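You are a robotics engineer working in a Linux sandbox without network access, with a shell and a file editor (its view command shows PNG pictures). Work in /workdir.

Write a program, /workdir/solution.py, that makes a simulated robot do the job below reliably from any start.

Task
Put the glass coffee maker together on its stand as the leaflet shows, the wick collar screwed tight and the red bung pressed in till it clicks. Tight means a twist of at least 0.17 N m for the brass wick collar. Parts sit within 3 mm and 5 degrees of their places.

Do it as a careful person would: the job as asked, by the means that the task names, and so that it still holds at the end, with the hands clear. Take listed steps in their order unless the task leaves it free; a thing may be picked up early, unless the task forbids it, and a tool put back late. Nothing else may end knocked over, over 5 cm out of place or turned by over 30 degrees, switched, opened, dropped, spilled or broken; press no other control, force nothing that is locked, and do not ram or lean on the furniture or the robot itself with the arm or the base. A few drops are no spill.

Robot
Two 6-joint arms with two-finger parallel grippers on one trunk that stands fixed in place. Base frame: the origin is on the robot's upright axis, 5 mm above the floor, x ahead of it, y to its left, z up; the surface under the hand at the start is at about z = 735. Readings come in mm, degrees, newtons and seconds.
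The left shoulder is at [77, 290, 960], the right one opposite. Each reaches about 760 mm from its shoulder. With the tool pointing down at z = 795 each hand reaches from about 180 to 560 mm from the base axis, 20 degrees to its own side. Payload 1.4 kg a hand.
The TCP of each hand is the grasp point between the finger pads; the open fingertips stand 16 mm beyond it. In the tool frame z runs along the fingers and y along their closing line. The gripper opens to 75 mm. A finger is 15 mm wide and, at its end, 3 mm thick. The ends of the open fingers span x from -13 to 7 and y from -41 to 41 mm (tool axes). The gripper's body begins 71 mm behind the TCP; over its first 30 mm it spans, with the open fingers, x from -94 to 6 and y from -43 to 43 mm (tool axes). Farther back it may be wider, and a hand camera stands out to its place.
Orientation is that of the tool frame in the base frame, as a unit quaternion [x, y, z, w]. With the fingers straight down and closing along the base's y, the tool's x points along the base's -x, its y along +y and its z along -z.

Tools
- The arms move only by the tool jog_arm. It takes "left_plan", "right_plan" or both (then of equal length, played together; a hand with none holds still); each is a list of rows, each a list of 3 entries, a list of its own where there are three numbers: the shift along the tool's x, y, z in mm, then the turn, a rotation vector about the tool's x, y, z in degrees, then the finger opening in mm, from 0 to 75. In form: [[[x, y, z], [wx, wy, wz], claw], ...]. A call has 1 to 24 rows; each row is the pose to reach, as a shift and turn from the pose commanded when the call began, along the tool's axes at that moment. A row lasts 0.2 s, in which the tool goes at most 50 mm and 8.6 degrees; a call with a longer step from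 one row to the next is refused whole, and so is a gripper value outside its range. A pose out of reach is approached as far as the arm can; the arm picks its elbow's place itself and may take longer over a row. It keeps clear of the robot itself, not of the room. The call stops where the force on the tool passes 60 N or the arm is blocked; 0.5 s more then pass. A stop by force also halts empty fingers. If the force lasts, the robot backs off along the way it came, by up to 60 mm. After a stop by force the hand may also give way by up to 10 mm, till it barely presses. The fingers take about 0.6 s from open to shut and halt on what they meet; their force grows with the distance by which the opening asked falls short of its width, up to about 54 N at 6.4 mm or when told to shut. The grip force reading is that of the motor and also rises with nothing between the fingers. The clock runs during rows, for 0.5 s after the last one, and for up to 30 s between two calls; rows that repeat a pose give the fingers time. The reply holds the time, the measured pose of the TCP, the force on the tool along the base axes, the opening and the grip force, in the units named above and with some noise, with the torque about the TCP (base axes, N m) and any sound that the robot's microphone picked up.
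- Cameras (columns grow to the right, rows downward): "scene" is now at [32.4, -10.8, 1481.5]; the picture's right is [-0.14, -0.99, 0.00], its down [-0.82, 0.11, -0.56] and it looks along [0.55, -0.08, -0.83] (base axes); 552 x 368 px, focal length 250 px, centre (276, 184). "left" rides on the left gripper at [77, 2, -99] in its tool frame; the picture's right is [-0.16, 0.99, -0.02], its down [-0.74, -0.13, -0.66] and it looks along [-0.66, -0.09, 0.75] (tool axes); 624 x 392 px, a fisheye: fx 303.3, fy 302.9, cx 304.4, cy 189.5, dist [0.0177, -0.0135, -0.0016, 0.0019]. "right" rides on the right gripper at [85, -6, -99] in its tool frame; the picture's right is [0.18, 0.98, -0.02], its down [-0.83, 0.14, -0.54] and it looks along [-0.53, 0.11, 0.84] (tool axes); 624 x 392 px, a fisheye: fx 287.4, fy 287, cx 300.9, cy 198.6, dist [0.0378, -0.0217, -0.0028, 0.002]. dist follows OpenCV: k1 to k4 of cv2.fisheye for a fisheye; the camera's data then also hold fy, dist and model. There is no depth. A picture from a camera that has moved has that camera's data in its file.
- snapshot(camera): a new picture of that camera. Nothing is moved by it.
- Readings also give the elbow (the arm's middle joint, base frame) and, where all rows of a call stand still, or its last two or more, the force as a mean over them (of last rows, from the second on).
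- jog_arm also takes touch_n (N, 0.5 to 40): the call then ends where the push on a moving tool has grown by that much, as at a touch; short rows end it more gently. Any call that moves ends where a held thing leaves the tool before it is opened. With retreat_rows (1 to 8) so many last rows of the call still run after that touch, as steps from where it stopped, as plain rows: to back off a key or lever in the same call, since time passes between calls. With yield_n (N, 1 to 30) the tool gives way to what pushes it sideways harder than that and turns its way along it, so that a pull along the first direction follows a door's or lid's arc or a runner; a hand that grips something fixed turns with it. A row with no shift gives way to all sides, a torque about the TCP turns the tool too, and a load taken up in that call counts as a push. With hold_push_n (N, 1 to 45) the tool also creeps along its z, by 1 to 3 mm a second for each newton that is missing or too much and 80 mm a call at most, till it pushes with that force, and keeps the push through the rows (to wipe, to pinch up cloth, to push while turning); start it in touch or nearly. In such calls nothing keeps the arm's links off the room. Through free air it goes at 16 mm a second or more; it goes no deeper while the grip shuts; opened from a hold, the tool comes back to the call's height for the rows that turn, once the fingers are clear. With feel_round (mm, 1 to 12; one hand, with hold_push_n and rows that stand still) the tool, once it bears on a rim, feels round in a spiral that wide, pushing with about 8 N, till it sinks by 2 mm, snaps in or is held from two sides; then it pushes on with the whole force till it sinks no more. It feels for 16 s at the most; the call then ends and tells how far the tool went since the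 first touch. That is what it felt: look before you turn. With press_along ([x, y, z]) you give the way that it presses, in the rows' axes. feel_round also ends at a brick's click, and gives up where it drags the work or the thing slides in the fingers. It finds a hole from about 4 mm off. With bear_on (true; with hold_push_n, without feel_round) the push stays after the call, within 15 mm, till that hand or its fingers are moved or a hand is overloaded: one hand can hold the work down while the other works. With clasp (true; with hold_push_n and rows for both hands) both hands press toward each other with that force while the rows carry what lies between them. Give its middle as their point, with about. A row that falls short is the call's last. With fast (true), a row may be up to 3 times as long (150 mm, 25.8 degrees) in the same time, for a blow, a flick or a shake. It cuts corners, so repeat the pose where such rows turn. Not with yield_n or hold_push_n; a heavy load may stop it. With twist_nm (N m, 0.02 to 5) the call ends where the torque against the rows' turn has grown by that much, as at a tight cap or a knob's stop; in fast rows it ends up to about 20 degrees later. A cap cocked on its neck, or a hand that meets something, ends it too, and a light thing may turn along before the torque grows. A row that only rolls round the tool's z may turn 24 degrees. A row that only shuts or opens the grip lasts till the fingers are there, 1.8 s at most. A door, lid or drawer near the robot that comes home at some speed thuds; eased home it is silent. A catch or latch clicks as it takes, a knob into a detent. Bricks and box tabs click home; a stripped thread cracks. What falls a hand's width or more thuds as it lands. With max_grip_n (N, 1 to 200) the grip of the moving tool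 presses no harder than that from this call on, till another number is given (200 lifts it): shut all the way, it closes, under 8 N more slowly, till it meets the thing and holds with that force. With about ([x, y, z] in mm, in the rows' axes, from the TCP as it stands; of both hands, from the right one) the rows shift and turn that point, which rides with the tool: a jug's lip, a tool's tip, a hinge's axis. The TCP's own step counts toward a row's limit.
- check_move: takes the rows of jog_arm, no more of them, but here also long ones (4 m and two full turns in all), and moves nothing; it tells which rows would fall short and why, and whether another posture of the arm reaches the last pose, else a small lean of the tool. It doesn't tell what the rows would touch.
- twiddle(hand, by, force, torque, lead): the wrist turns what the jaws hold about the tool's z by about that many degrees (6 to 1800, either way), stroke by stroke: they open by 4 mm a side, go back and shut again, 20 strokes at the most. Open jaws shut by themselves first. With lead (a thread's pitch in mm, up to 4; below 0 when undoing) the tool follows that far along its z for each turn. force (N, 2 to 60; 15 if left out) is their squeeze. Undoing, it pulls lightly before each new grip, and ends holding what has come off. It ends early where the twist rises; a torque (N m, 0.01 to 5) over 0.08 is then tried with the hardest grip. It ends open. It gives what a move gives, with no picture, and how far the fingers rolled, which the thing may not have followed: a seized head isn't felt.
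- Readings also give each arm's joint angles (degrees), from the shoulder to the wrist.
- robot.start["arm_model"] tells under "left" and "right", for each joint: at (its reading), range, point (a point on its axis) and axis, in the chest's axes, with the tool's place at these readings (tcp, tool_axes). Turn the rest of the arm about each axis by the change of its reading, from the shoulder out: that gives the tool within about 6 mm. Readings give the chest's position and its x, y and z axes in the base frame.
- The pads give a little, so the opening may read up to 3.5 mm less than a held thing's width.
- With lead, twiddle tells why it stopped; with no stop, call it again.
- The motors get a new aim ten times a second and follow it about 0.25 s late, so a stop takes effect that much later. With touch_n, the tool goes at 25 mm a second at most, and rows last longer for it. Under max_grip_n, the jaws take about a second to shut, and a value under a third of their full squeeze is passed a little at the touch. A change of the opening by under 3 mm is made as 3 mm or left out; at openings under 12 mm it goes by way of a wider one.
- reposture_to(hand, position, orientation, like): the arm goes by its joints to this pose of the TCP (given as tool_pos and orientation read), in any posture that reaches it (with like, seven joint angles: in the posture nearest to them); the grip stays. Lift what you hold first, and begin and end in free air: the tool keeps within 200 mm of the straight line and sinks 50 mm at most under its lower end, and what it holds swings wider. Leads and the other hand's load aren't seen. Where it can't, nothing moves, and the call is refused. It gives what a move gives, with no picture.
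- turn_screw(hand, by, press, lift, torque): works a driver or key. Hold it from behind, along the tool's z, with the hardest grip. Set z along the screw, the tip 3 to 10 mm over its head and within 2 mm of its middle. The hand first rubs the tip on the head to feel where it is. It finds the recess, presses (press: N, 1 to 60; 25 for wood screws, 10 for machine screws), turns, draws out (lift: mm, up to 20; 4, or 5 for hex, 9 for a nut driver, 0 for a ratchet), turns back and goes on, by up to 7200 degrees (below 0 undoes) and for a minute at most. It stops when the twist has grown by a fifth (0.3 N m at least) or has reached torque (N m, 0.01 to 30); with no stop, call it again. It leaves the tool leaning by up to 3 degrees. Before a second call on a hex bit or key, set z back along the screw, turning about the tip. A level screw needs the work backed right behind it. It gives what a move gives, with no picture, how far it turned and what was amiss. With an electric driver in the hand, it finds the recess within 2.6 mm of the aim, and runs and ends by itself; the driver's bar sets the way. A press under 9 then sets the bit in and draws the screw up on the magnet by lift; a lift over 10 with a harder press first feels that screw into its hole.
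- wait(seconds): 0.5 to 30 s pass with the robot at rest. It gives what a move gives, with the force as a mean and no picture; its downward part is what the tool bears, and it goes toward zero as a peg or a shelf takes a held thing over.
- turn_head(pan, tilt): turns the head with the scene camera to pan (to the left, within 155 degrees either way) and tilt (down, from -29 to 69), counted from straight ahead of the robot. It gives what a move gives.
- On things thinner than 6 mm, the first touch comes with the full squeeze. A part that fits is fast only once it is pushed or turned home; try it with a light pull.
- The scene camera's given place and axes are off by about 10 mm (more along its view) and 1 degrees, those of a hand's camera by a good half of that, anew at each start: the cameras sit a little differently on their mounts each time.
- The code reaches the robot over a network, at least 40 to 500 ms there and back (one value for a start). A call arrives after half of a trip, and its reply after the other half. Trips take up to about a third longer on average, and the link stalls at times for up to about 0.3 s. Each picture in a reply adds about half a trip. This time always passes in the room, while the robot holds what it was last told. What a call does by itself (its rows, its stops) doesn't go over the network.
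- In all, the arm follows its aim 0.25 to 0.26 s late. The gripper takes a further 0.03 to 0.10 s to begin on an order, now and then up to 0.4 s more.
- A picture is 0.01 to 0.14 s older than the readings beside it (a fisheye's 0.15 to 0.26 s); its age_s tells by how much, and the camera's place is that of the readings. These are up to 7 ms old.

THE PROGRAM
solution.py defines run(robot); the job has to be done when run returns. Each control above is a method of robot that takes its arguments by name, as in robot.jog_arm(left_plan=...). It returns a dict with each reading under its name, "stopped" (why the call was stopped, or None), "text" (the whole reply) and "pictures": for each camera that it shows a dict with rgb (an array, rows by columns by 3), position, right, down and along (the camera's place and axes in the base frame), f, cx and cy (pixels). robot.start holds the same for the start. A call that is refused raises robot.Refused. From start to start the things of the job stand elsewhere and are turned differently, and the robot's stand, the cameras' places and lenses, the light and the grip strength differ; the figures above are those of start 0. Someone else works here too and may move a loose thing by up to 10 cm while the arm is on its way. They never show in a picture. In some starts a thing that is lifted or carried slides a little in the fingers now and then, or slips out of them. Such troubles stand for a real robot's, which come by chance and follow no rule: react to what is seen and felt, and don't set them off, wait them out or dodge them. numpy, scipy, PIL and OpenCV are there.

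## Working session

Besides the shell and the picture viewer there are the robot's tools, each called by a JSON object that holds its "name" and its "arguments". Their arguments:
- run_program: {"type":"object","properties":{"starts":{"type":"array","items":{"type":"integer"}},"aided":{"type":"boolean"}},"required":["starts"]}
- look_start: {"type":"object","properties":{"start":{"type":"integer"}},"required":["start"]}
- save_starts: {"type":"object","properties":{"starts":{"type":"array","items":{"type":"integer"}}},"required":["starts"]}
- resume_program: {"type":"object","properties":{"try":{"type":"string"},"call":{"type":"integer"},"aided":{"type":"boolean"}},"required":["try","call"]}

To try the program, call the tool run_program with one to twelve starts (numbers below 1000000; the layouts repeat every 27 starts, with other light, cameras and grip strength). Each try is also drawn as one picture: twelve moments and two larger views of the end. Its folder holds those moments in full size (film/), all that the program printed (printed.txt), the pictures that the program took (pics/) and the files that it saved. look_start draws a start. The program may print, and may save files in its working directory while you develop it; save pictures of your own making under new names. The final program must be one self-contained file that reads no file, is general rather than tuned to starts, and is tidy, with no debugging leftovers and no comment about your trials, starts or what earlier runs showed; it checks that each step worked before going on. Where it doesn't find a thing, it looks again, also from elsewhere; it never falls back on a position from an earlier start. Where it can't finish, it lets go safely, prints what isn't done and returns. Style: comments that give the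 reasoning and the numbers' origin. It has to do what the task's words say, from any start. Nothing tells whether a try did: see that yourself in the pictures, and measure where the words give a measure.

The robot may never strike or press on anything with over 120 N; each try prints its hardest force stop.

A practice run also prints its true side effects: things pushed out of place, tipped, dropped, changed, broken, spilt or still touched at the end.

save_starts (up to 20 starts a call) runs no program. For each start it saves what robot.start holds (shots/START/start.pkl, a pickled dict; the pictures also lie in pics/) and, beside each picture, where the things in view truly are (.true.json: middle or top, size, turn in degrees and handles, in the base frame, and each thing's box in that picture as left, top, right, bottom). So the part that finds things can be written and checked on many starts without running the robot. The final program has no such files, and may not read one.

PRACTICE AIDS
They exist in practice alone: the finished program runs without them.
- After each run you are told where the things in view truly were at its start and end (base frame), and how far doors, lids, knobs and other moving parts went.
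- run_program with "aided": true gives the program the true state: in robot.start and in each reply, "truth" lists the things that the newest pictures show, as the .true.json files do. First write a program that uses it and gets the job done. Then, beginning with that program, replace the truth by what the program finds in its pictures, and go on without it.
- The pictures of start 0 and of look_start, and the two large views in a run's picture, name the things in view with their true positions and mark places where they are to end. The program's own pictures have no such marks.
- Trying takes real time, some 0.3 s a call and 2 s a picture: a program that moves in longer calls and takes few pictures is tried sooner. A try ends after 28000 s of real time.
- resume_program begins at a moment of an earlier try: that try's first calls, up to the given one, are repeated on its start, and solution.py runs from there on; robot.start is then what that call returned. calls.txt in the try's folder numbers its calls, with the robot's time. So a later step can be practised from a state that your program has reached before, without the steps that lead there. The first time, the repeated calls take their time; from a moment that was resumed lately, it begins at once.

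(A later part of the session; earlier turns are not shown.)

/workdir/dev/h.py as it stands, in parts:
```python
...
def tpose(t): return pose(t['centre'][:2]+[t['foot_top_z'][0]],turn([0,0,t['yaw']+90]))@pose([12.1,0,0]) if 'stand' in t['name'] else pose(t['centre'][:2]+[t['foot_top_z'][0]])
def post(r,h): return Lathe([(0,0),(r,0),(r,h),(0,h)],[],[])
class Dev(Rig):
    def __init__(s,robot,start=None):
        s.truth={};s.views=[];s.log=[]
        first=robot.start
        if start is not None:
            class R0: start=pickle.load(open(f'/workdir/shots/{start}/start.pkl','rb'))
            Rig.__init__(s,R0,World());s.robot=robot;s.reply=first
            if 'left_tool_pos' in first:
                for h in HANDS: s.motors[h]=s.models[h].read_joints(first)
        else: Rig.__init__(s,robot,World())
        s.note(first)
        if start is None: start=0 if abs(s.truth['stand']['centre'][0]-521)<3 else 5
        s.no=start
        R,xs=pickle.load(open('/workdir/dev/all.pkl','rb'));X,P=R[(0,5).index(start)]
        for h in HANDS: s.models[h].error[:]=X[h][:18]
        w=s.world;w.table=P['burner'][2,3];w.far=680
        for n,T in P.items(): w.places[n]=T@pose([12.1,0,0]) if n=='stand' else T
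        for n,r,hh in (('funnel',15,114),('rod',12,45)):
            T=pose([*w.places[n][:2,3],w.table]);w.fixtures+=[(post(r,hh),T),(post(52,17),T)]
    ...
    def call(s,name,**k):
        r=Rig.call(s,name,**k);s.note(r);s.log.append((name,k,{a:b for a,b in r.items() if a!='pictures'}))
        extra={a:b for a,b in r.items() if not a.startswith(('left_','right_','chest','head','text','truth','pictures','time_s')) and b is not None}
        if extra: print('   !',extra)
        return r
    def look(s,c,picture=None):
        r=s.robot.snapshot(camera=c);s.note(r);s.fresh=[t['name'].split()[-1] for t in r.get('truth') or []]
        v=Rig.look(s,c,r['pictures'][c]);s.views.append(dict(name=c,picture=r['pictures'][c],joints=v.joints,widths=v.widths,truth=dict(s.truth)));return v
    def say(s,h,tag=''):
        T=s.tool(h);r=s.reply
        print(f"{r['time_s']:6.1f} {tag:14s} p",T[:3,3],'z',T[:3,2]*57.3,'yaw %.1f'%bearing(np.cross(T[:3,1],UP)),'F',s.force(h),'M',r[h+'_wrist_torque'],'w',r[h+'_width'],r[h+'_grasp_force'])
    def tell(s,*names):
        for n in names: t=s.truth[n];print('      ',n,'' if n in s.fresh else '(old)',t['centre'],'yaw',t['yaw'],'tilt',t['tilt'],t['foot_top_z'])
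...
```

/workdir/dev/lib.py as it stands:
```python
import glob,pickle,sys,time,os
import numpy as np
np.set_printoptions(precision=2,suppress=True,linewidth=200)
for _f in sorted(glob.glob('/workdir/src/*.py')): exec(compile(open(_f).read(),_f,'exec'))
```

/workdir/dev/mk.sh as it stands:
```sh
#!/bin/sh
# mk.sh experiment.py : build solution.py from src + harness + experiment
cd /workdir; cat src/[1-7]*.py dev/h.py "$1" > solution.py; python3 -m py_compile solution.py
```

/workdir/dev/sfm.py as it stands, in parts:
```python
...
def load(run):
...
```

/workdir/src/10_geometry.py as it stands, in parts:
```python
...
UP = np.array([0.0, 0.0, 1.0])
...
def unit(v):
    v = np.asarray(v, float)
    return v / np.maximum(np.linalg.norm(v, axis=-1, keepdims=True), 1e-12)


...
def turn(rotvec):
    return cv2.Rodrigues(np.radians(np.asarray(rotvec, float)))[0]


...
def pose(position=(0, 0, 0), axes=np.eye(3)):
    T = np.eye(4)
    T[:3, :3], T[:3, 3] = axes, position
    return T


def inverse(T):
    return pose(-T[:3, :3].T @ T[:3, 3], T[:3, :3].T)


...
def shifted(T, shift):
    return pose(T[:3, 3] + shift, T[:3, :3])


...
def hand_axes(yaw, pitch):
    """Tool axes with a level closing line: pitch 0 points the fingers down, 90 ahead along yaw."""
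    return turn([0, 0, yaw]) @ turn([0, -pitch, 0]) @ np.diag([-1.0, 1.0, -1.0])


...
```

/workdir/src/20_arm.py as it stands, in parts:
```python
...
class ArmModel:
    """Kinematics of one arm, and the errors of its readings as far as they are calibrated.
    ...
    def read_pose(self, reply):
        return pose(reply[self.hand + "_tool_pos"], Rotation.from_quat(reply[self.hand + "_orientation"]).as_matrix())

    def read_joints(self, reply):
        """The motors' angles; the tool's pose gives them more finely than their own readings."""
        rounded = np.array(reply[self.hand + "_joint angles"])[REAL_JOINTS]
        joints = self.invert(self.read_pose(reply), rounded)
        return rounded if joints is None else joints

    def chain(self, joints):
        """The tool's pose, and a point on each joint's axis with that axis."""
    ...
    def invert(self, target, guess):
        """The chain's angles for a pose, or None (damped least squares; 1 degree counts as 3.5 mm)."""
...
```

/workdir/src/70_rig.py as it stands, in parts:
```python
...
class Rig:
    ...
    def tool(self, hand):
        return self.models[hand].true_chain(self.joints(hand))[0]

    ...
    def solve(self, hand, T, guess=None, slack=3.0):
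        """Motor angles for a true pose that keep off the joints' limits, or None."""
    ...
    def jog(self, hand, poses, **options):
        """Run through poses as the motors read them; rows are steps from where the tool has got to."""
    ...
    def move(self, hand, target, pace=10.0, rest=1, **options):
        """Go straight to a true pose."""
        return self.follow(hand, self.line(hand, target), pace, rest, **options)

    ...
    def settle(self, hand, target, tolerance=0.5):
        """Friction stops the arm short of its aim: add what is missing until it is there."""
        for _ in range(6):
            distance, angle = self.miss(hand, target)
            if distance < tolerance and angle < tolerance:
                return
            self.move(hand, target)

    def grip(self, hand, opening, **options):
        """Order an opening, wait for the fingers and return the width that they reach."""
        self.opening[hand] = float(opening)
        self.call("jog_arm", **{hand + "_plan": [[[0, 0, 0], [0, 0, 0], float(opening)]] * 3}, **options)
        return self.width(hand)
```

{"name": "run_program", "arguments": {"starts": [5], "aided": true}}

```text
start 5: the program ran to its end; ended at 133 s after 124 calls; force stops 0; side effects: balloon wick is still touched; picture: runs/006_start5/film.png
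truly, at the start (base frame, mm): coffee maker stand middle [481.0, -97.0, 777.0], turned -100.0 degrees; copper spirit burner middle [474.0, 51.0, 751.0], turned -88.0 degrees; glass globe middle [563.0, 192.0, 795.0], turned -85.0 degrees; glass funnel middle [538.0, -348.0, 843.0], turned -92.0 degrees; blue filter rod middle [541.0, -258.0, 798.0], turned -92.0 degrees; black funnel lid middle [352.0, -208.0, 750.0], turned -114.0 degrees; brass wick collar middle [395.0, 153.0, 743.0], turned -114.0 degrees; red rubber bung middle [463.0, 165.0, 746.0], turned -101.0 degrees
truly, at the end (base frame, mm): coffee maker stand middle [481.0, -97.0, 777.0], turned -100.0 degrees; copper spirit burner middle [390.0, 268.0, 751.0], turned -62.0 degrees; glass globe middle [563.0, 192.0, 795.0], turned -85.0 degrees; glass funnel middle [538.0, -348.0, 843.0], turned -92.0 degrees; blue filter rod middle [541.0, -258.0, 798.0], turned -92.0 degrees; black funnel lid middle [352.0, -208.0, 750.0], turned -114.0 degrees; brass wick collar middle [391.0, 270.0, 787.0], turned -26.0 degrees; red rubber bung middle [463.0, 165.0, 746.0], turned -101.0 degrees; leaflet middle [735.0, 159.0, 865.0], turned -89.0 degrees
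the tool's z of": [120.0, -120.0]}
   ! {"left joints allow a turn about the tool's z of": [120.0, -120.0]}
   ! {"left joints allow a turn about the tool's z of": [120.0, -120.0]}
   ! {"left joints allow a turn about the tool's z of": [120.0, -120.0]}
   ! {"left joints allow a turn about the tool's z of": [120.0, -120.0]}
 114.5 at collar      p [396.33 153.16 750.06] z [  0.18  -0.14 -57.3 ] yaw -23.6 F [ 0.6 -0.7  0. ] M [-0.01, -0.02, -0.02] w 54.9 0.1
   ! {"left joints allow a turn about the tool's z of": [120.0, -120.0]}
 115.8 gripped        p [395.22 153.58 748.82] z [  0.07  -0.12 -57.3 ] yaw -23.7 F [-0.5  0.7  0.1] M [-0.02, 0.03, 0.0] w 29.1 51.2
[-0.   -0.6  16.82]
   ! {"left joints allow a turn about the tool's z of": [120.0, -120.0]}
       collar  [396.0, 154.0, 810.0] yaw -114.0 tilt 0 [799.0, 822.0]
   ! {"left joints allow a turn about the tool's z of": [190.0, -50.0]}
   ! {"left joints allow a turn about the tool's z of": [190.0, -50.0]}
   ! {"left joints allow a turn about the tool's z of": [190.0, -50.0]}
   ! {"left joints allow a turn about the tool's z of": [190.0, -50.0]}
   ! {"left joints allow a turn about the tool's z of": [190.0, -50.0]}
   ! {"left joints allow a turn about the tool's z of": [190.0, -50.0]}
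   ! {"left joints allow a turn about the tool's z of": [190.0, -50.0]}
   ! {"left joints allow a turn about the tool's z of": [190.0, -50.0]}
 129.9 above          p [388.21 269.29 793.92] z [ -0.05  -0.08 -57.3 ] yaw 64.8 F [-1.2  0.4 -1.1] M [0.02, -0.07, -0.02] w 29.1 51.1
       collar  [389.0, 270.0, 788.0] yaw -26.0 tilt 0 [777.0, 799.0]
       burner  [390.0, 268.0, 751.0] yaw -62.0 tilt 0 [732.0, 770.0]
   ! {'stopped': "stopped in row 6 (left hand): the force on the tool changed by as much as was asked; the commanded pose now lies on the row's line, as far along as the tool got", "left joints allow a turn about the tool's z of": [190.0, -50.0], 'stopped in row 6 (left hand)': "the force on the tool changed by as much as was asked; the commanded pose now lies on the row's line, as far along as the tool got"}
 131.9 touch          p [389.45 269.11 792.71] z [  0.3    0.01 -57.3 ] yaw 64.8 F [ 0.4 -0.7  0.2] M [-0.02, -0.01, -0.03] w 29.1 50.6
       collar  [390.0, 270.0, 787.0] yaw -26.0 tilt 0 [776.0, 798.0]
       burner  [390.0, 268.0, 751.0] yaw -62.0 tilt 0 [732.0, 770.0]
 133.0 wait           p [389.45 268.59 792.71] z [  0.3   0.  -57.3] yaw 64.8 F [-0.4  0.2 -0.3] M [0.02, -0.02, 0.05] w 29.1 50.5
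```

```bash
cd /workdir && grep -v 'joints allow' runs/006_start5/printed.txt; sed -i "s/'truth','pictures','time_s')) and b is not None/'truth','pictures','time_s','stopped in')) and 'joints allow' not in a and b is not None/" dev/h.py; tail -8 runs/006_start5/calls.txt
```

```text
   4.8 arrive         p [418.96 199.27 899.63] z [ 27.51  -7.37 -49.72] yaw -14.9 F [ 0.1 -0.8  1.5] M [0.03, 0.07, 0.06] w 75.0 0.0
[-1.04 -0.73 -0.37]
[1. 0. 0.] [[0.2, -0.0, 2.0, 0.5, 0.5, 2.0, 1.5, 1.4], [-0.0, 0.3, -0.4, -0.1, -0.1, -0.5, 0.5, -0.3], [0.2, -0.0, 1.0, -0.8, 0.3, 0.5, 0.1, -0.0]] [-2.1  0.6  0.2]
[-1. -0. -0.] [[0.0, -0.5, -1.8, -0.7, -0.5, -1.4, -1.3, -1.0], [0.1, 0.2, 0.4, 0.2, 0.1, 0.4, 0.3, 0.2], [0.0, -0.5, -1.1, 0.1, -0.4, -0.7, -0.2, -0.1]] [ 1.4 -0.1  0.5]
[0. 1. 0.] [[-0.0, 0.0, 0.2, 0.4, 0.3, -1.2, -0.1, 0.1], [-0.0, 0.3, 1.0, 0.7, 1.0, 1.5, 0.6, 0.9], [0.5, -0.1, 0.2, -0.1, -0.2, 0.1, 0.1, -0.3]] [-0.3 -0.6 -0.6]
[-0. -1. -0.] [[0.0, 0.1, -0.3, -0.2, -0.4, 0.2, -0.0, -0.6], [0.0, 0.0, -0.4, -1.1, -1.2, -0.6, -0.2, -2.3], [0.0, -0.0, 0.1, -0.0, 0.1, 0.2, -0.1, -0.1]] [ 0.5  0.7 -0.8]
[0. 0. 1.] [[-0.1, 1.3, -0.5, -0.4, 0.1, -0.2, 0.5, 0.1], [0.3, -1.0, 0.4, -0.1, -0.1, 0.0, -0.2, -0.0], [-0.0, 2.0, 0.1, 1.1, 0.3, 0.9, 0.8, 1.0]] [-0.1  0.  -0.9]
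[-0. -0. -1.] [[0.0, -0.0, 0.4, 0.6, 0.3, -0.4, 0.1, 0.4], [-0.0, -0.0, -0.1, -0.5, -0.1, 0.5, -0.4, -0.0], [0.9, 0.0, 0.1, -0.3, -0.0, -2.2, -0.1, -0.6]] [1.1 0.2 1. ]
[10, 0, 0] [[4.72, 0.49], [3.3, 0.27], [3.09, 0.25], [1.42, 0.41], [2.57, 0.44], [2.95, 0.54]]
[0, 10, 0] [[5.84, 0.72], [0.81, 0.24], [1.56, 0.24], [1.44, 0.34], [0.88, 0.07], [0.84, 0.07]]
[0, 0, -10] [[1.65, 0.06], [1.39, 0.11], [0.65, 0.11], [0.7, 0.11], [1.79, 0.47], [1.93, 0.13]]
[-10, -10, 10] [[2.25, 0.63], [0.31, 0.31], [0.31, 0.31], [1.74, 0.51], [0.78, 0.38], [0.57, 0.14]]
       burner  [474.0, 51.0, 751.0] yaw -88.0 tilt 0 [732.0, 770.0]
       collar  [395.0, 153.0, 743.0] yaw -114.0 tilt 0 [732.0, 754.0]
  84.3 at burner      p [473.52  51.58 752.75] z [ 20.7  -12.61 -51.92] yaw -31.1 F [-1.8  0.8 -0.5] M [-0.04, -0.05, 0.01] w 75.0 0.1
51.1
  85.7 gripped        p [473.4   52.   753.04] z [ 20.77 -12.43 -51.94] yaw -30.7 F [ 1.  -1.4 -0.2] M [-0.03, 0.13, -0.01] w 51.1 50.5
  87.8 lifted         p [469.47  53.14 803.13] z [ 19.77 -12.01 -52.42] yaw -31.0 F [-0.1  0.  -1.9] M [0.01, 0.02, -0.01] w 51.1 50.7
       burner  [471.0, 54.0, 801.0] yaw -88.0 tilt 1 [781.0, 821.0]
  98.0 above          p [390.32 269.77 756.9 ] z [ 24.36  -1.92 -51.83] yaw -5.3 F [ 0.5  0.1 -2.1] M [-0.03, 0.01, -0.03] w 51.1 50.9
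  99.5 touch          p [388.35 269.74 755.74] z [ 23.84  -1.84 -52.07] yaw -4.9 F [-0.2 -0.1 -0.3] M [0.02, 0.02, 0.0] w 51.1 51.1
[388.78 269.21 734.58]
       burner  [390.0, 268.0, 751.0] yaw -62.0 tilt 0 [732.0, 770.0]
       collar  [395.0, 153.0, 743.0] yaw -114.0 tilt 0 [732.0, 754.0]
       collar  [395.0, 153.0, 743.0] yaw -114.0 tilt 0 [732.0, 754.0]
 114.5 at collar      p [396.33 153.16 750.06] z [  0.18  -0.14 -57.3 ] yaw -23.6 F [ 0.6 -0.7  0. ] M [-0.01, -0.02, -0.02] w 54.9 0.1
 115.8 gripped        p [395.22 153.58 748.82] z [  0.07  -0.12 -57.3 ] yaw -23.7 F [-0.5  0.7  0.1] M [-0.02, 0.03, 0.0] w 29.1 51.2
[-0.   -0.6  16.82]
       collar  [396.0, 154.0, 810.0] yaw -114.0 tilt 0 [799.0, 822.0]
 129.9 above          p [388.21 269.29 793.92] z [ -0.05  -0.08 -57.3 ] yaw 64.8 F [-1.2  0.4 -1.1] M [0.02, -0.07, -0.02] w 29.1 51.1
       collar  [389.0, 270.0, 788.0] yaw -26.0 tilt 0 [777.0, 799.0]
       burner  [390.0, 268.0, 751.0] yaw -62.0 tilt 0 [732.0, 770.0]
 131.9 touch          p [389.45 269.11 792.71] z [  0.3    0.01 -57.3 ] yaw 64.8 F [ 0.4 -0.7  0.2] M [-0.02, -0.01, -0.03] w 29.1 50.6
       collar  [390.0, 270.0, 787.0] yaw -26.0 tilt 0 [776.0, 798.0]
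       burner  [390.0, 268.0, 751.0] yaw -62.0 tilt 0 [732.0, 770.0]
 133.0 wait           p [389.45 268.59 792.71] z [  0.3   0.  -57.3] yaw 64.8 F [-0.4  0.2 -0.3] M [0.02, -0.02, 0.05] w 29.1 50.5
117 127.0 s jog_arm
118 128.0 s jog_arm
119 129.0 s jog_arm
120 129.9 s jog_arm
121 130.0 s snapshot
122 131.9 s jog_arm
123 131.9 s snapshot
124 133.0 s wait
```

```bash
cd /workdir && cat > dev/t3.py <<'EOF'
exec(open('/workdir/dev/lib.py').read())
st,log,views,E=pickle.load(open(sys.argv[1]+'/log.pkl','rb'))
h='left';m=ArmModel(st,h);C=m.read_pose(st);qc=m.read_joints(st);ql=qc.copy()
for i,(n,k,r) in enumerate(log):
    if n!='jog_arm' or h+'_plan' not in k: continue
    row=k[h+'_plan'][-1];C=C@pose(row[0],turn(row[1]))
    q=m.read_joints(r);q1=m.invert(C,q)
    print(i,'dcmd',q1-qc,'dq',q-ql,'lag',q1-q,'xyz',C[:3,3]-m.read_pose(r)[:3,3],len(k[h+'_plan']),'STOP' if r['stopped'] else '');qc=q1;ql=q
    if r['stopped']: break
EOF
python3 dev/t3.py runs/006_start5 | cut -c1-220
```

```text
1 dcmd [-17.13  -5.65  27.55 -48.78   0.06 -30.89] dq [-17.07  -5.67  27.59 -48.6    0.13 -30.67] lag [-0.06  0.02 -0.04 -0.18 -0.07 -0.23] xyz [1.01 0.09 0.31] 7 
2 dcmd [-0.04  0.2  -0.24  0.04 -0.02 -0.04] dq [ 0.01  0.03 -0.09  0.06 -0.02 -0.1 ] lag [-0.11  0.19 -0.2  -0.19 -0.07 -0.16] xyz [1.81 0.18 0.11] 2 
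3 dcmd [-0.04  0.2  -0.24  0.04 -0.02 -0.04] dq [-0.01 -0.01  0.01  0.01  0.13  0.08] lag [-0.14  0.4  -0.45 -0.16 -0.22 -0.28] xyz [ 2.81 -0.22  0.11] 2 
4 dcmd [-0.04  0.2  -0.25  0.05 -0.02 -0.04] dq [-0.06  0.17 -0.37 -0.04 -0.13 -0.15] lag [-0.12  0.42 -0.33 -0.07 -0.11 -0.17] xyz [ 1.81  0.18 -0.78] 2 
5 dcmd [-0.04  0.2  -0.24  0.05 -0.02 -0.04] dq [ 0.02  0.24 -0.13  0.   -0.    0.02] lag [-0.19  0.38 -0.45 -0.03 -0.12 -0.23] xyz [2.41 0.48 0.02] 2 
6 dcmd [-0.04  0.2  -0.25  0.05 -0.02 -0.04] dq [-0.01  0.08 -0.17  0.09 -0.   -0.  ] lag [-0.23  0.5  -0.52 -0.07 -0.14 -0.26] xyz [ 2.91  0.58 -0.28] 2 
7 dcmd [-0.04  0.2  -0.25  0.05 -0.02 -0.04] dq [-0.01  0.3  -0.46  0.05  0.01 -0.02] lag [-0.25  0.4  -0.31 -0.07 -0.16 -0.28] xyz [ 1.91  0.97 -0.78] 2 
8 dcmd [-0.04  0.2  -0.25  0.05 -0.02 -0.04] dq [-0.15  0.26 -0.35  0.08 -0.04 -0.02] lag [-0.15  0.34 -0.21 -0.1  -0.14 -0.3 ] xyz [ 1.41  0.47 -0.88] 2 
9 dcmd [-0.04  0.2  -0.25  0.05 -0.02 -0.04] dq [ 0.06  0.3  -0.37  0.07  0.03  0.05] lag [-0.25  0.24 -0.09 -0.13 -0.19 -0.39] xyz [ 1.11  1.17 -0.88] 2 
10 dcmd [ 0.04 -0.2   0.25 -0.05  0.02  0.04] dq [-0.08 -0.01  0.01 -0.   -0.04 -0.08] lag [-0.12  0.05  0.15 -0.17 -0.13 -0.28] xyz [ 0.01  0.67 -0.88] 2 
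11 dcmd [ 0.04 -0.2   0.25 -0.05  0.02  0.04] dq [ 0.06 -0.07  0.2  -0.13 -0.03 -0.17] lag [-0.14 -0.08  0.19 -0.09 -0.09 -0.07] xyz [-0.39  0.88 -0.38] 2 
12 dcmd [ 0.04 -0.2   0.25 -0.05  0.02  0.04] dq [ 0.05 -0.14  0.35  0.01 -0.01  0.05] lag [-0.15 -0.14  0.08 -0.15 -0.06 -0.09] xyz [0.51 0.78 0.62] 2 
13 dcmd [ 0.04 -0.2   0.25 -0.05  0.02  0.04] dq [ 0.05 -0.16  0.18 -0.02  0.05  0.15] lag [-0.16 -0.18  0.15 -0.18 -0.09 -0.2 ] xyz [0.31 0.87 0.52] 2 
14 dcmd [ 0.04 -0.2   0.25 -0.05  0.02  0.04] dq [-0.06 -0.07  0.19 -0.12 -0.03 -0.06] lag [-0.05 -0.3   0.21 -0.11 -0.04 -0.11] xyz [-0.29  0.38  0.91] 2 
15 dcmd [ 0.04 -0.2   0.25 -0.05  0.02  0.04] dq [ 0.03 -0.17  0.35 -0.06 -0.03 -0.08] lag [-0.03 -0.33  0.11 -0.09  0.    0.01] xyz [0.21 0.18 1.61] 2 
16 dcmd [ 0.04 -0.2   0.25 -0.05  0.02  0.04] dq [-0.01 -0.27  0.38 -0.11  0.02  0.1 ] lag [ 0.02 -0.27 -0.02 -0.02  0.   -0.05] xyz [ 0.51 -0.22  1.8 ] 2 
17 dcmd [ 0.04 -0.2   0.24 -0.05  0.02  0.04] dq [ 0.06 -0.21  0.28 -0.07  0.03  0.06] lag [-0.   -0.26 -0.06  0.   -0.01 -0.07] xyz [ 0.61 -0.12  1.9 ] 2 
18 dcmd [-0.16 -0.05  0.06 -0.01 -0.07 -0.15] dq [ 0.01 -0.12  0.06 -0.04 -0.01 -0.11] lag [-0.17 -0.19 -0.05  0.03 -0.07 -0.11] xyz [0.61 0.88 1.4 ] 2 
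19 dcmd [-0.16 -0.05  0.06 -0.01 -0.07 -0.15] dq [-0.22 -0.    0.02 -0.02 -0.1  -0.2 ] lag [-0.11 -0.24 -0.01  0.05 -0.05 -0.05] xyz [0.31 0.58 1.5 ] 2 
20 dcmd [-0.16 -0.05  0.06 -0.01 -0.07 -0.15] dq [-0.12 -0.02 -0.03  0.06  0.09 -0.02] lag [-0.16 -0.27  0.08 -0.02 -0.2  -0.18] xyz [0.11 0.58 1.3 ] 2 
21 dcmd [-0.16 -0.05  0.06 -0.01 -0.07 -0.15] dq [-0.13  0.05 -0.04 -0.01 -0.06 -0.12] lag [-0.19 -0.38  0.18 -0.02 -0.22 -0.21] xyz [-0.29  0.88  1.39] 2 
22 dcmd [-0.16 -0.05  0.06 -0.01 -0.07 -0.15] dq [-0.18  0.02  0.02 -0.04 -0.08 -0.16] lag [-0.18 -0.45  0.22  0.01 -0.21 -0.2 ] xyz [-0.59  0.88  1.59] 2 
23 dcmd [-0.16 -0.05  0.06 -0.01 -0.07 -0.15] dq [-0.2  -0.24  0.24  0.11 -0.1  -0.18] lag [-0.14 -0.26  0.05 -0.11 -0.18 -0.17] xyz [0.61 0.38 1.49] 2 
24 dcmd [-0.16 -0.05  0.06 -0.01 -0.07 -0.15] dq [-0.09 -0.06  0.05  0.01 -0.04 -0.08] lag [-0.21 -0.25  0.06 -0.14 -0.21 -0.23] xyz [0.71 0.78 1.38] 2 
25 dcmd [-0.16 -0.05  0.06 -0.01 -0.07 -0.15] dq [-0.15 -0.    0.07 -0.07 -0.07 -0.14] lag [-0.22 -0.3   0.05 -0.07 -0.22 -0.24] xyz [0.61 0.88 1.68] 2 
26 dcmd [ 0.16  0.05 -0.06  0.01  0.07  0.15] dq [0. 0. 0. 0. 0. 0.] lag [-0.06 -0.25 -0.01 -0.06 -0.15 -0.09] xyz [ 0.61 -0.12  1.68] 2 
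27 dcmd [ 0.16  0.05 -0.06  0.01  0.07  0.15] dq [ 0.07  0.02 -0.03  0.01  0.   -0.05] lag [ 0.04 -0.23 -0.04 -0.06 -0.08  0.11] xyz [ 0.61 -0.72  1.69] 2 
28 dcmd [ 0.16  0.05 -0.06  0.01  0.07  0.15] dq [ 0.18 -0.04  0.02  0.02  0.08  0.16] lag [ 0.02 -0.14 -0.13 -0.07 -0.09  0.09] xyz [ 1.01 -0.72  1.59] 2 
29 dcmd [ 0.16  0.05 -0.06  0.01  0.07  0.15] dq [ 0.13  0.   -0.   -0.02 -0.05  0.14] lag [ 0.05 -0.09 -0.19 -0.04  0.04  0.09] xyz [ 1.21 -0.62  1.59] 2 
30 dcmd [ 0.16  0.05 -0.06  0.01  0.07  0.15] dq [ 0.16 -0.04  0.02  0.   -0.07  0.06] lag [ 0.06 -0.01 -0.27 -0.03  0.18  0.19] xyz [ 1.61 -0.42  1.5 ] 2 
31 dcmd [ 0.16  0.05 -0.06  0.01  0.07  0.15] dq [ 0.1  -0.03  0.02 -0.1   0.08  0.19] lag [ 0.13  0.08 -0.35  0.08  0.17  0.14] xyz [ 1.42 -0.82  1.3 ] 2 
32 dcmd [ 0.16  0.05 -0.06  0.01  0.07  0.15] dq [ 0.03  0.02  0.   -0.02  0.01  0.03] lag [ 0.26  0.11 -0.42  0.12  0.23  0.26] xyz [ 1.42 -1.62  1.39] 2 
33 dcmd [ 0.16  0.05 -0.06  0.01  0.07  0.15] dq [ 0.38  0.    0.02 -0.02  0.17  0.35] lag [ 0.04  0.16 -0.5   0.15  0.13  0.05] xyz [ 2.02 -0.42  1.49] 2 
34 dcmd [ 0.   -0.08 -0.15  0.23 -0.    0.  ] dq [ 0.01  0.06 -0.11  0.17  0.1  -0.02] lag [ 0.03  0.02 -0.54  0.2   0.03  0.07] xyz [ 2.11 -0.72  2.49] 2 
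35 dcmd [ 0.   -0.08 -0.15  0.23  0.    0.  ] dq [-0.03 -0.02 -0.37  0.14 -0.2   0.02] lag [ 0.06 -0.04 -0.32  0.29  0.24  0.05] xyz [0.71 0.08 1.59] 2 
36 dcmd [ 0.   -0.08 -0.15  0.23 -0.    0.  ] dq [ 0.02 -0.03 -0.03  0.18  0.11 -0.  ] lag [ 0.04 -0.09 -0.45  0.34  0.13  0.06] xyz [ 1.21 -0.22  2.49] 2 
37 dcmd [ 0.   -0.08 -0.15  0.23  0.    0.  ] dq [ 0.03 -0.07 -0.21  0.39 -0.    0.03] lag [ 0.01 -0.09 -0.39  0.17  0.14  0.03] xyz [ 1.6  -0.13  2.39] 2 
38 dcmd [ 0.   -0.08 -0.15  0.22  0.    0.  ] dq [ 0.01  0.   -0.08  0.07  0.01  0.01] lag [ 0.   -0.17 -0.46  0.33  0.13  0.02] xyz [ 1.5  -0.03  3.09] 2 
39 dcmd [ 0.   -0.07 -0.16  0.23 -0.   -0.  ] dq [-0.03 -0.1  -0.1   0.2  -0.01 -0.03] lag [ 0.03 -0.14 -0.52  0.36  0.14  0.05] xyz [ 1.59 -0.23  3.19] 2 
40 dcmd [ 0.   -0.08 -0.15  0.22 -0.    0.  ] dq [-0.01  0.13 -0.38  0.36 -0.02 -0.01] lag [ 0.04 -0.34 -0.29  0.22  0.16  0.05] xyz [ 1.09 -0.13  3.39] 2 
41 dcmd [ 0.   -0.07 -0.15  0.22  0.    0.  ] dq [ 0.01 -0.05 -0.18  0.23  0.01  0.01] lag [ 0.03 -0.37 -0.26  0.21  0.16  0.04] xyz [ 0.98 -0.03  3.39] 2 
42 dcmd [-0.    0.08  0.15 -0.22  0.   -0.  ] dq [ 0.05 -0.22  0.13 -0.14  0.05  0.04] lag [-0.02 -0.08 -0.24  0.12  0.11  0.01] xyz [0.99 0.17 1.59] 2 
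43 dcmd [-0.    0.07  0.15 -0.22 -0.   -0.  ] dq [-0.02 -0.01  0.01 -0.   -0.01 -0.01] lag [-0.    0.   -0.1  -0.1   0.11  0.02] xyz [0.99 0.07 0.59] 2 
44 dcmd [-0.    0.07  0.15 -0.22 -0.   -0.  ] dq [-0.01 -0.01  0.02 -0.12  0.01 -0.01] lag [ 0.01  0.09  0.03 -0.21  0.1   0.03] xyz [ 0.59  0.07 -0.51] 2 
45 dcmd [-0.    0.07  0.15 -0.22  0.   -0.  ] dq [-0.03  0.06  0.03 -0.22 -0.11 -0.  ] lag [ 0.03  0.1   0.15 -0.21  0.21  0.03] xyz [-0.    0.38 -1.21] 2 
46 dcmd [-0.    0.07  0.15 -0.22 -0.   -0.  ] dq [ 0.    0.07 -0.08  0.01  0.    0.  ] lag [ 0.03  0.11  0.38 -0.45  0.21  0.03] xyz [-0.3   0.48 -2.21] 2 
47 dcmd [-0.    0.08  0.15 -0.23 -0.   -0.  ] dq [-0.02  0.06  0.45 -0.5   0.13  0.06] lag [ 0.05  0.13  0.08 -0.17  0.08 -0.03] xyz [ 0.1  -0.12 -1.01] 2 
48 dcmd [-0.    0.08  0.15 -0.22  0.   -0.  ] dq [-0.03  0.03 -0.01 -0.03 -0.15 -0.11] lag [ 0.08  0.17  0.24 -0.36  0.23  0.08] xyz [-0.    0.08 -1.91] 2 
49 dcmd [-0.    0.08  0.15 -0.23 -0.   -0.  ] dq [ 0.04  0.02  0.16 -0.32  0.03  0.02] lag [ 0.04  0.23  0.22 -0.27  0.2   0.05] xyz [-0.3   0.39 -2.31] 2 
50 dcmd [-0.36  2.2  -2.21  0.19 -0.   -0.31] dq [-0.31  1.98 -1.42  0.09  0.13 -0.31] lag [-0.01  0.44 -0.57 -0.17  0.07  0.05] xyz [ 3.35 -0.6   0.37] 2 
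51 dcmd [-0.15  0.21 -0.8   0.11 -0.13  0.  ] dq [-0.12  0.57 -1.43  0.11 -0.17  0.  ] lag [-0.04  0.09  0.06 -0.17  0.11  0.05] xyz [ 0.37  0.46 -0.71] 2 
52 dcmd [-0.02 -0.36  0.64 -0.01  0.04 -0.  ] dq [-0.06 -0.03  0.89 -0.38  0.   -0.17] lag [ 0.   -0.24 -0.19  0.2   0.15  0.21] xyz [0.6  0.11 2.29] 2 
53 dcmd [ 0.04 -0.32 -0.26  0.37  0.04  0.16] dq [ 0.26 -0.64  0.04  0.38  0.33  0.53] lag [-0.22  0.07 -0.49  0.19 -0.14 -0.16] xyz [2.12 0.67 1.9 ] 2 
54 dcmd [-0.06  0.31 -0.3  -0.01 -0.29 -0.37] dq [-0.41  0.3  -0.81  0.42 -0.82 -0.58] lag [ 0.13  0.08  0.02 -0.24  0.38  0.06] xyz [ 0.79 -0.02 -0.4 ] 2 
55 dcmd [ 0.19  0.01  0.51 -0.43  0.52  0.21] dq [ 0.19 -0.09  0.35 -0.52  0.84  0.23] lag [ 0.13  0.18  0.19 -0.16  0.06  0.04] xyz [-0.78 -0.55 -2.  ] 2 
56 dcmd [-1.41 -0.36  0.76 -0.02 -1.07 -1.39] dq [-1.05 -0.03  1.24 -0.16 -0.6  -1.01] lag [-0.23 -0.15 -0.29 -0.02 -0.42 -0.34] xyz [1.99 0.09 2.52] 2 
57 dcmd [-0.51 -0.33 -0.49  0.15 -0.49 -0.37] dq [-0.61 -0.42 -0.3   0.08 -0.77 -0.44] lag [-0.13 -0.06 -0.48  0.05 -0.14 -0.27] xyz [2.68 0.09 2.93] 2 
58 dcmd [ 0.1   0.08 -0.18  0.06  0.29  0.06] dq [ 0.04  0.03 -0.35  0.09  0.17  0.11] lag [-0.07 -0.01 -0.31  0.03 -0.02 -0.31] xyz [1.78 0.27 1.73] 2 
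59 dcmd [ 0.1   0.05  0.17 -0.02  0.11 -0.04] dq [ 0.02 -0.04  0.15 -0.22  0.02  0.01] lag [ 0.01  0.08 -0.3   0.23  0.08 -0.36] xyz [0.73 0.3  0.82] 2 
60 dcmd [ 0.1   0.09  0.02  0.2   0.1  -0.05] dq [-0.   -0.    0.04  0.34  0.05 -0.12] lag [ 0.11  0.17 -0.32  0.09  0.12 -0.3 ] xyz [ 1.15 -0.39  0.51] 2 
61 dcmd [ 0.1   0.09 -0.02 -0.13  0.04  0.06] dq [-0.    0.08 -0.18  0.09 -0.   -0.  ] lag [ 0.2   0.17 -0.16 -0.13  0.16 -0.23] xyz [ 1.07 -0.98 -0.09] 2 
62 dcmd [ 0.1   0.78  1.61 -2.46  0.05  0.07] dq [ 0.13  1.08  1.4  -2.59  0.04  0.  ] lag [ 0.18 -0.12  0.04  0.    0.16 -0.16] xyz [-0.23 -0.58  0.54] 3 
63 dcmd [ 0.09 -0.3   0.21  0.13  0.01  0.08] dq [ 0.03 -0.05  0.11 -0.09 -0.1   0.04] lag [ 0.23 -0.36  0.15  0.22  0.27 -0.13] xyz [-1.42 -0.38  1.26] 2 
64 dcmd [ 0.06 -0.25  0.11  0.22  0.11  0.04] dq [-0.03 -0.26  0.22  0.18 -0.02 -0.01] lag [ 0.32 -0.35  0.03  0.27  0.4  -0.08] xyz [-1.02 -0.7   1.69] 2 
65 dcmd [ 0.06  0.02 -0.12  0.04  0.13  0.04] dq [ 0.08  0.   -0.   -0.    0.04  0.08] lag [ 0.29 -0.33 -0.08  0.31  0.48 -0.11] xyz [-0.47 -0.33  2.12] 2 
66 dcmd [-0.    0.02 -0.11  0.04  0.09 -0.03] dq [ 0.16 -0.03  0.01  0.29  0.47 -0.07] lag [ 0.13 -0.28 -0.2   0.06  0.11 -0.08] xyz [ 1.14 -0.75  2.75] 2 
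67 dcmd [-0.16  0.05 -0.12 -0.25 -0.38  0.03] dq [ 0.05 -0.02 -0.35 -0.02 -0.28  0.11] lag [-0.09 -0.21  0.03 -0.17  0.01 -0.15] xyz [0.95 0.53 1.39] 2 
68 dcmd [ 1.74 -2.24  0.65  1.63  0.86  1.63] dq [ 1.58 -2.26  0.66  1.09  0.51  1.33] lag [ 0.07 -0.19  0.02  0.37  0.36  0.15] xyz [-1.24  0.82  0.63] 3 
69 dcmd [ 0.16  0.03 -0.02  0.55  0.34  0.31] dq [0.26 0.01 0.05 0.48 0.61 0.61] lag [-0.03 -0.17 -0.05  0.43  0.09 -0.15] xyz [-1.07  0.9   0.85] 2 
70 dcmd [-0.1   0.02 -0.07  0.06 -0.27 -0.3 ] dq [0. 0. 0. 0. 0. 0.] lag [-0.14 -0.15 -0.13  0.49 -0.18 -0.45] xyz [-0.9   0.97  1.06] 2 
71 dcmd [-0.1   0.02 -0.08  0.06 -0.27 -0.3 ] dq [-0.07 -0.02 -0.27  0.73 -0.3  -0.47] lag [-0.17 -0.12  0.07 -0.17 -0.14 -0.29] xyz [0.68 0.75 0.56] 2 
72 dcmd [-0.1   0.04  0.2  -0.67  0.03  0.16] dq [-0.12 -0.02  0.2  -0.67 -0.1  -0.11] lag [-0.15 -0.06  0.06 -0.17 -0.01 -0.02] xyz [0.67 0.87 0.28] 2 
73 dcmd [-0.08  0.05 -0.01  0.01  0.14  0.27] dq [-0.05  0.1  -0.16  0.19  0.04  0.3 ] lag [-0.18 -0.12  0.22 -0.35  0.09 -0.06] xyz [ 0.71  1.36 -0.01] 2 
74 dcmd [ 15.33  32.52 -29.7    1.82  -0.41  -0.67] dq [ 14.89  31.91 -29.09   1.47  -0.49  -0.74] lag [ 0.26  0.5  -0.39  0.01  0.17  0.01] xyz [-0.01 -1.96 -2.12] 7 
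75 dcmd [ 0.63  7.03  2.78 -9.47  0.06  0.18] dq [ 0.83  7.2   2.24 -9.24  0.01  0.12] lag [ 0.06  0.33  0.15 -0.22  0.22  0.07] xyz [-1.06  0.73 -3.18] 9 
76 dcmd [-0.18 -0.18  0.6  -0.28  0.06  0.08] dq [-0.1  -0.02  0.64 -0.43  0.35  0.31] lag [-0.02  0.17  0.11 -0.07 -0.06 -0.16] xyz [-0.87  0.6  -1.8 ] 2 
77 dcmd [-0.18 -0.16 -0.04  0.14 -0.28 -0.23] dq [-0.02  0.13 -0.04  0.12 -0.19 -0.07] lag [-0.17 -0.13  0.11 -0.05 -0.16 -0.32] xyz [0.57 1.11 0.55] 2 
78 dcmd [-0.18 -0.3   0.    0.03 -0.09 -0.16] dq [-0.1  -0.08 -0.01  0.23  0.04 -0.11] lag [-0.25 -0.34  0.12 -0.25 -0.29 -0.37] xyz [2.1  0.58 2.41] 2 
79 dcmd [-0.12 -0.21  0.   -0.2  -0.14 -0.05] dq [-0.12 -0.04  0.01 -0.14 -0.21  0.03] lag [-0.24 -0.51  0.11 -0.31 -0.22 -0.45] xyz [2.96 0.31 3.89] 2 
80 dcmd [ 0.01 -0.18  0.01 -0.07  0.07 -0.08] dq [-0.06 -0.45  0.36 -0.65 -0.17 -0.57] lag [-0.17 -0.24 -0.23  0.27  0.01  0.03] xyz [1.82 0.64 2.76] 2 
81 dcmd [ 0.07  0.28 -0.35  0.59  0.24  0.49] dq [-0.01  0.11 -0.24  0.62  0.06  0.37] lag [-0.09 -0.07 -0.34  0.24  0.19  0.15] xyz [1.9  0.26 1.91] 2 
82 dcmd [-0. -0.  0. -0.  0. -0.] dq [ 0.12 -0.07  0.05  0.06  0.2   0.33] lag [-0.2   0.   -0.39  0.18 -0.   -0.18] xyz [2.5  0.66 1.61] 3 
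83 dcmd [-0.02 -6.18 -3.54  9.71 -0.06 -0.31] dq [-0.07 -5.43 -3.07  9.67 -0.14 -0.24] lag [-0.15 -0.75 -0.87  0.22  0.07 -0.25] xyz [ 6.28 -1.69 10.06] 7 
84 dcmd [-24.91 -24.79  46.1  -21.99   0.35   0.78] dq [-24.57 -25.03  45.45 -21.09   0.65   0.91] lag [-0.49 -0.51 -0.22 -0.68 -0.23 -0.38] xyz [6.17 1.94 4.27] 15 
85 dcmd [-0.48  6.52  2.16 -8.75  0.23 -0.4 ] dq [-0.56  5.96  2.22 -8.88  0.08 -0.46] lag [-0.42  0.05 -0.28 -0.56 -0.08 -0.32] xyz [4.49 2.1  1.18] 5 
86 dcmd [0.06 0.51 0.06 0.06 0.16 0.04] dq [-0.04  0.75  0.03  0.06  0.06 -0.04] lag [-0.32 -0.18 -0.25 -0.56  0.02 -0.23] xyz [5.07 1.69 2.29] 2 
87 dcmd [ 0.1  -0.24  0.05 -0.01  0.1   0.08] dq [-0.15 -0.06 -0.02  0.07 -0.05 -0.14] lag [-0.07 -0.36 -0.18 -0.65  0.17 -0.01] xyz [5.48 0.48 3.14] 2 
88 dcmd [ 0.25 -0.18  0.06 -0.08  0.15  0.22] dq [ 0.07  0.04 -0.11  0.18  0.02  0.07] lag [ 0.1  -0.58 -0.01 -0.91  0.31  0.14] xyz [ 5.99 -0.32  3.99] 2 
89 dcmd [ 0.25 -0.22  0.17 -0.26  0.14  0.15] dq [ 0.08  0.    0.18 -0.55 -0.09 -0.02] lag [ 0.27 -0.81 -0.03 -0.62  0.53  0.31] xyz [ 5.67 -0.74  5.04] 2 
90 dcmd [ 0.25 -0.22 -0.02  0.29  0.22  0.17] dq [ 0.47 -0.27  0.16 -0.09  0.59  0.13] lag [ 0.05 -0.75 -0.21 -0.24  0.17  0.36] xyz [ 5.3  -0.56  5.07] 2 
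91 dcmd [-0.2   2.63  0.18 -2.57 -0.37  0.07] dq [-0.04  0.17 -0.09  0.51  0.04  0.43] lag [-0.12  1.7   0.07 -3.31 -0.24 -0.  ] xyz [ 7.03 -0.67 -6.79] 14 STOP
```

```bash
cd /workdir && cat > dev/x2.py <<'EOF'
START=5
def go(d):
    h='left';w=d.world;d.opening[h]=0.
    def down():
        T=d.tool(h);q=d.solve(h,shifted(T,-10*UP),d.motors[h]);q0=d.solve(h,T,d.motors[h]);m=d.models[h]
        return unit((inverse(m.chain(q0)[0])@m.chain(q)[0])[:3,3]).tolist()
    def still(n,**k): return d.call('jog_arm',**{h+'_plan':[[[0,0,0],[0,0,0],d.opening[h]]]*n},**k)
    d.say(h,'start');print(down())
    r=still(8,hold_push_n=4,press_along=down());d.say(h,'push4');print(r['text']);d.look(h);d.tell('collar','burner')
    r=still(6,hold_push_n=10,press_along=down());d.say(h,'push10');d.look(h);d.tell('collar','burner')
    for stroke in range(3):
        for k in range(3):
            T=d.tool(h);c=T[:3,3];post=[d.motors[h]]
            for a in range(6,55,6): post.append(d.solve(h,pose(c,turn([0,0,-a])@T[:3,:3]),post[-1],-5))
            r=d.jog(h,[d.models[h].chain(q)[0] for q in post[1:]],hold_push_n=15,press_along=down(),twist_nm=0.25);d.say(h,'turn');d.look(h);d.tell('collar','burner')
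            if r['stopped']: return
        d.grip(h,50);d.say(h,'open');T=d.tool(h);d.look(h);d.tell('collar','burner');C=tpose(d.truth['collar'])
        G=pose(C[:3,3]+[0,0,17],hand_axes(65,0));d.move(h,G,pace=30);d.settle(h,G,1.0);d.grip(h,0);d.say(h,'regrip')
EOF
dev/mk.sh dev/x2.py
```

```text
(no output)
```

{"name": "resume_program", "arguments": {"try": "006_start5", "call": 124, "aided": true}}

```text
start 5: the program crashed; ended at 133 s after 0 calls; force stops 0; side effects: balloon wick is still touched; picture: runs/007_start5/film.png
truly, at the start (base frame, mm): coffee maker stand middle [481.0, -97.0, 777.0], turned -100.0 degrees; copper spirit burner middle [474.0, 51.0, 751.0], turned -88.0 degrees; glass globe middle [563.0, 192.0, 795.0], turned -85.0 degrees; glass funnel middle [538.0, -348.0, 843.0], turned -92.0 degrees; blue filter rod middle [541.0, -258.0, 798.0], turned -92.0 degrees; black funnel lid middle [352.0, -208.0, 750.0], turned -114.0 degrees; brass wick collar middle [395.0, 153.0, 743.0], turned -114.0 degrees; red rubber bung middle [463.0, 165.0, 746.0], turned -101.0 degrees
truly, at the end (base frame, mm): coffee maker stand middle [481.0, -97.0, 777.0], turned -100.0 degrees; copper spirit burner middle [390.0, 268.0, 751.0], turned -62.0 degrees; glass globe middle [563.0, 192.0, 795.0], turned -85.0 degrees; glass funnel middle [538.0, -348.0, 843.0], turned -92.0 degrees; blue filter rod middle [541.0, -258.0, 798.0], turned -92.0 degrees; black funnel lid middle [352.0, -208.0, 750.0], turned -114.0 degrees; brass wick collar middle [391.0, 270.0, 787.0], turned -26.0 degrees; red rubber bung middle [463.0, 165.0, 746.0], turned -101.0 degrees; leaflet middle [735.0, 159.0, 865.0], turned -89.0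 degrees
Traceback (most recent call last):
  File "solution.py", line 1011, in run
    d=Dev(robot,START)
  File "solution.py", line 971, in __init__
    class R0: start=pickle.load(open(f'/workdir/shots/{start}/start.pkl','rb'))
  File "solution.py", line 971, in R0
    class R0: start=pickle.load(open(f'/workdir/shots/{start}/start.pkl','rb'))
                                                       ^^^^^
NameError: name 'start' is not defined
```

```bash
cd /workdir && python3 - <<'EOF'
p='dev/h.py';s=open(p).read()
s=s.replace("class R0: start=pickle.load(open(f'/workdir/shots/{start}/start.pkl','rb'))","R0=type('R0',(),dict(start=pickle.load(open(f'/workdir/shots/{start}/start.pkl','rb'))))")
s=s.replace("s.truth={};s.views=[];s.log=[]","s.truth={};s.views=[];s.log=[];s.fresh=[]")
open(p,'w').write(s)
EOF
dev/mk.sh dev/x2.py
```

```text
(no output)
```

{"name": "resume_program", "arguments": {"try": "006_start5", "call": 124, "aided": true}}

```text
start 5: the program ran to its end; ended at 219 s after 51 calls; force stops 1, the hardest at 60 N; side effects: balloon burner is still touched; picture: runs/008_start5/film.png
truly, at the start (base frame, mm): coffee maker stand middle [481.0, -97.0, 777.0], turned -100.0 degrees; copper spirit burner middle [474.0, 51.0, 751.0], turned -88.0 degrees; glass globe middle [563.0, 192.0, 795.0], turned -85.0 degrees; glass funnel middle [538.0, -348.0, 843.0], turned -92.0 degrees; blue filter rod middle [541.0, -258.0, 798.0], turned -92.0 degrees; black funnel lid middle [352.0, -208.0, 750.0], turned -114.0 degrees; brass wick collar middle [395.0, 153.0, 743.0], turned -114.0 degrees; red rubber bung middle [463.0, 165.0, 746.0], turned -101.0 degrees
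truly, at the end (base frame, mm): coffee maker stand middle [481.0, -97.0, 777.0], turned -100.0 degrees; copper spirit burner middle [413.0, 270.0, 786.0], turned 79.0 degrees; glass globe middle [563.0, 192.0, 795.0], turned -85.0 degrees; glass funnel middle [538.0, -348.0, 843.0], turned -92.0 degrees; blue filter rod middle [541.0, -258.0, 798.0], turned -92.0 degrees; black funnel lid middle [352.0, -208.0, 750.0], turned -114.0 degrees; brass wick collar middle [413.0, 269.0, 812.0], turned 172.0 degrees; red rubber bung middle [463.0, 165.0, 746.0], turned -101.0 degrees; leaflet middle [735.0, 159.0, 865.0], turned -89.0 degrees
11.0 tilt 0 [766.0, 788.0]
       burner  [403.0, 274.0, 751.0] yaw -81.0 tilt 0 [732.0, 770.0]
   ! {'stops so far': '1, the hardest at 60 N'}
   ! {'stops so far': '1, the hardest at 60 N'}
   ! {'stops so far': '1, the hardest at 60 N'}
   ! {'stops so far': '1, the hardest at 60 N'}
   ! {'stops so far': '1, the hardest at 60 N'}
   ! {'stops so far': '1, the hardest at 60 N'}
   ! {'stops so far': '1, the hardest at 60 N'}
   ! {'stops so far': '1, the hardest at 60 N'}
   ! {'stops so far': '1, the hardest at 60 N'}
 189.3 regrip         p [402.73 273.71 783.58] z [ -0.13   0.03 -57.3 ] yaw 65.0 F [ 0.2  0.4 -1.7] M [0.03, 0.0, -0.01] w 49.8 49.7
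   ! {'stops so far': '1, the hardest at 60 N'}
 192.2 turn           p [402.43 269.37 759.1 ] z [ -0.31  -1.02 -57.29] yaw 12.1 F [-5.1 -1.5 11.7] M [0.29, 0.01, 0.12] w 49.8 48.9
       collar  [401.0, 268.0, 777.0] yaw 119.0 tilt 1 [766.0, 788.0]
       burner  [401.0, 268.0, 752.0] yaw 27.0 tilt 1 [732.0, 771.0]
   ! {'stops so far': '1, the hardest at 60 N'}
 194.7 turn           p [409.39 269.23 758.85] z [  0.03   0.11 -57.3 ] yaw -42.2 F [ 1.1 -0.1 14.4] M [-0.36, 0.11, 0.1] w 49.8 49.7
       collar  [408.0, 271.0, 777.0] yaw 65.0 tilt 0 [766.0, 788.0]
       burner  [408.0, 271.0, 751.0] yaw -27.0 tilt 0 [732.0, 770.0]
   ! {'stops so far': '1, the hardest at 60 N'}
 197.6 turn           p [420.55 268.46 759.52] z [  2.69   0.74 -57.23] yaw -96.4 F [ 1.  -1.8 16.5] M [-0.29, 0.24, 0.07] w 49.8 49.6
       collar  [422.0, 269.0, 778.0] yaw 11.0 tilt 2 [766.0, 790.0]
       burner  [423.0, 270.0, 752.0] yaw -81.0 tilt 2 [732.0, 773.0]
   ! {'stops so far': '1, the hardest at 60 N'}
 199.3 open           p [412.33 269.47 746.68] z [  1.33   0.73 -57.28] yaw -96.8 F [-1.9 -1.7 10. ] M [0.02, 0.31, 0.07] w 50.4 3.2
       collar  [414.0, 272.0, 777.0] yaw 10.0 tilt 0 [766.0, 788.0]
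       burner  [414.0, 272.0, 751.0] yaw -82.0 tilt 0 [732.0, 771.0]
   ! {'stops so far': '1, the hardest at 60 N'}
   ! {'stops so far': '1, the hardest at 60 N'}
   ! {'stops so far': '1, the hardest at 60 N'}
   ! {'stops so far': '1, the hardest at 60 N'}
   ! {'stops so far': '1, the hardest at 60 N'}
   ! {'stops so far': '1, the hardest at 60 N'}
   ! {'stops so far': '1, the hardest at 60 N'}
   ! {'stops so far': '1, the hardest at 60 N'}
   ! {'stops so far': '1, the hardest at 60 N'}
 219.2 regrip         p [413.97 271.79 782.22] z [ -0.08  -0.07 -57.3 ] yaw 64.8 F [-0.4  0.1 -1.5] M [0.04, 0.0, 0.01] w 49.8 49.6
```

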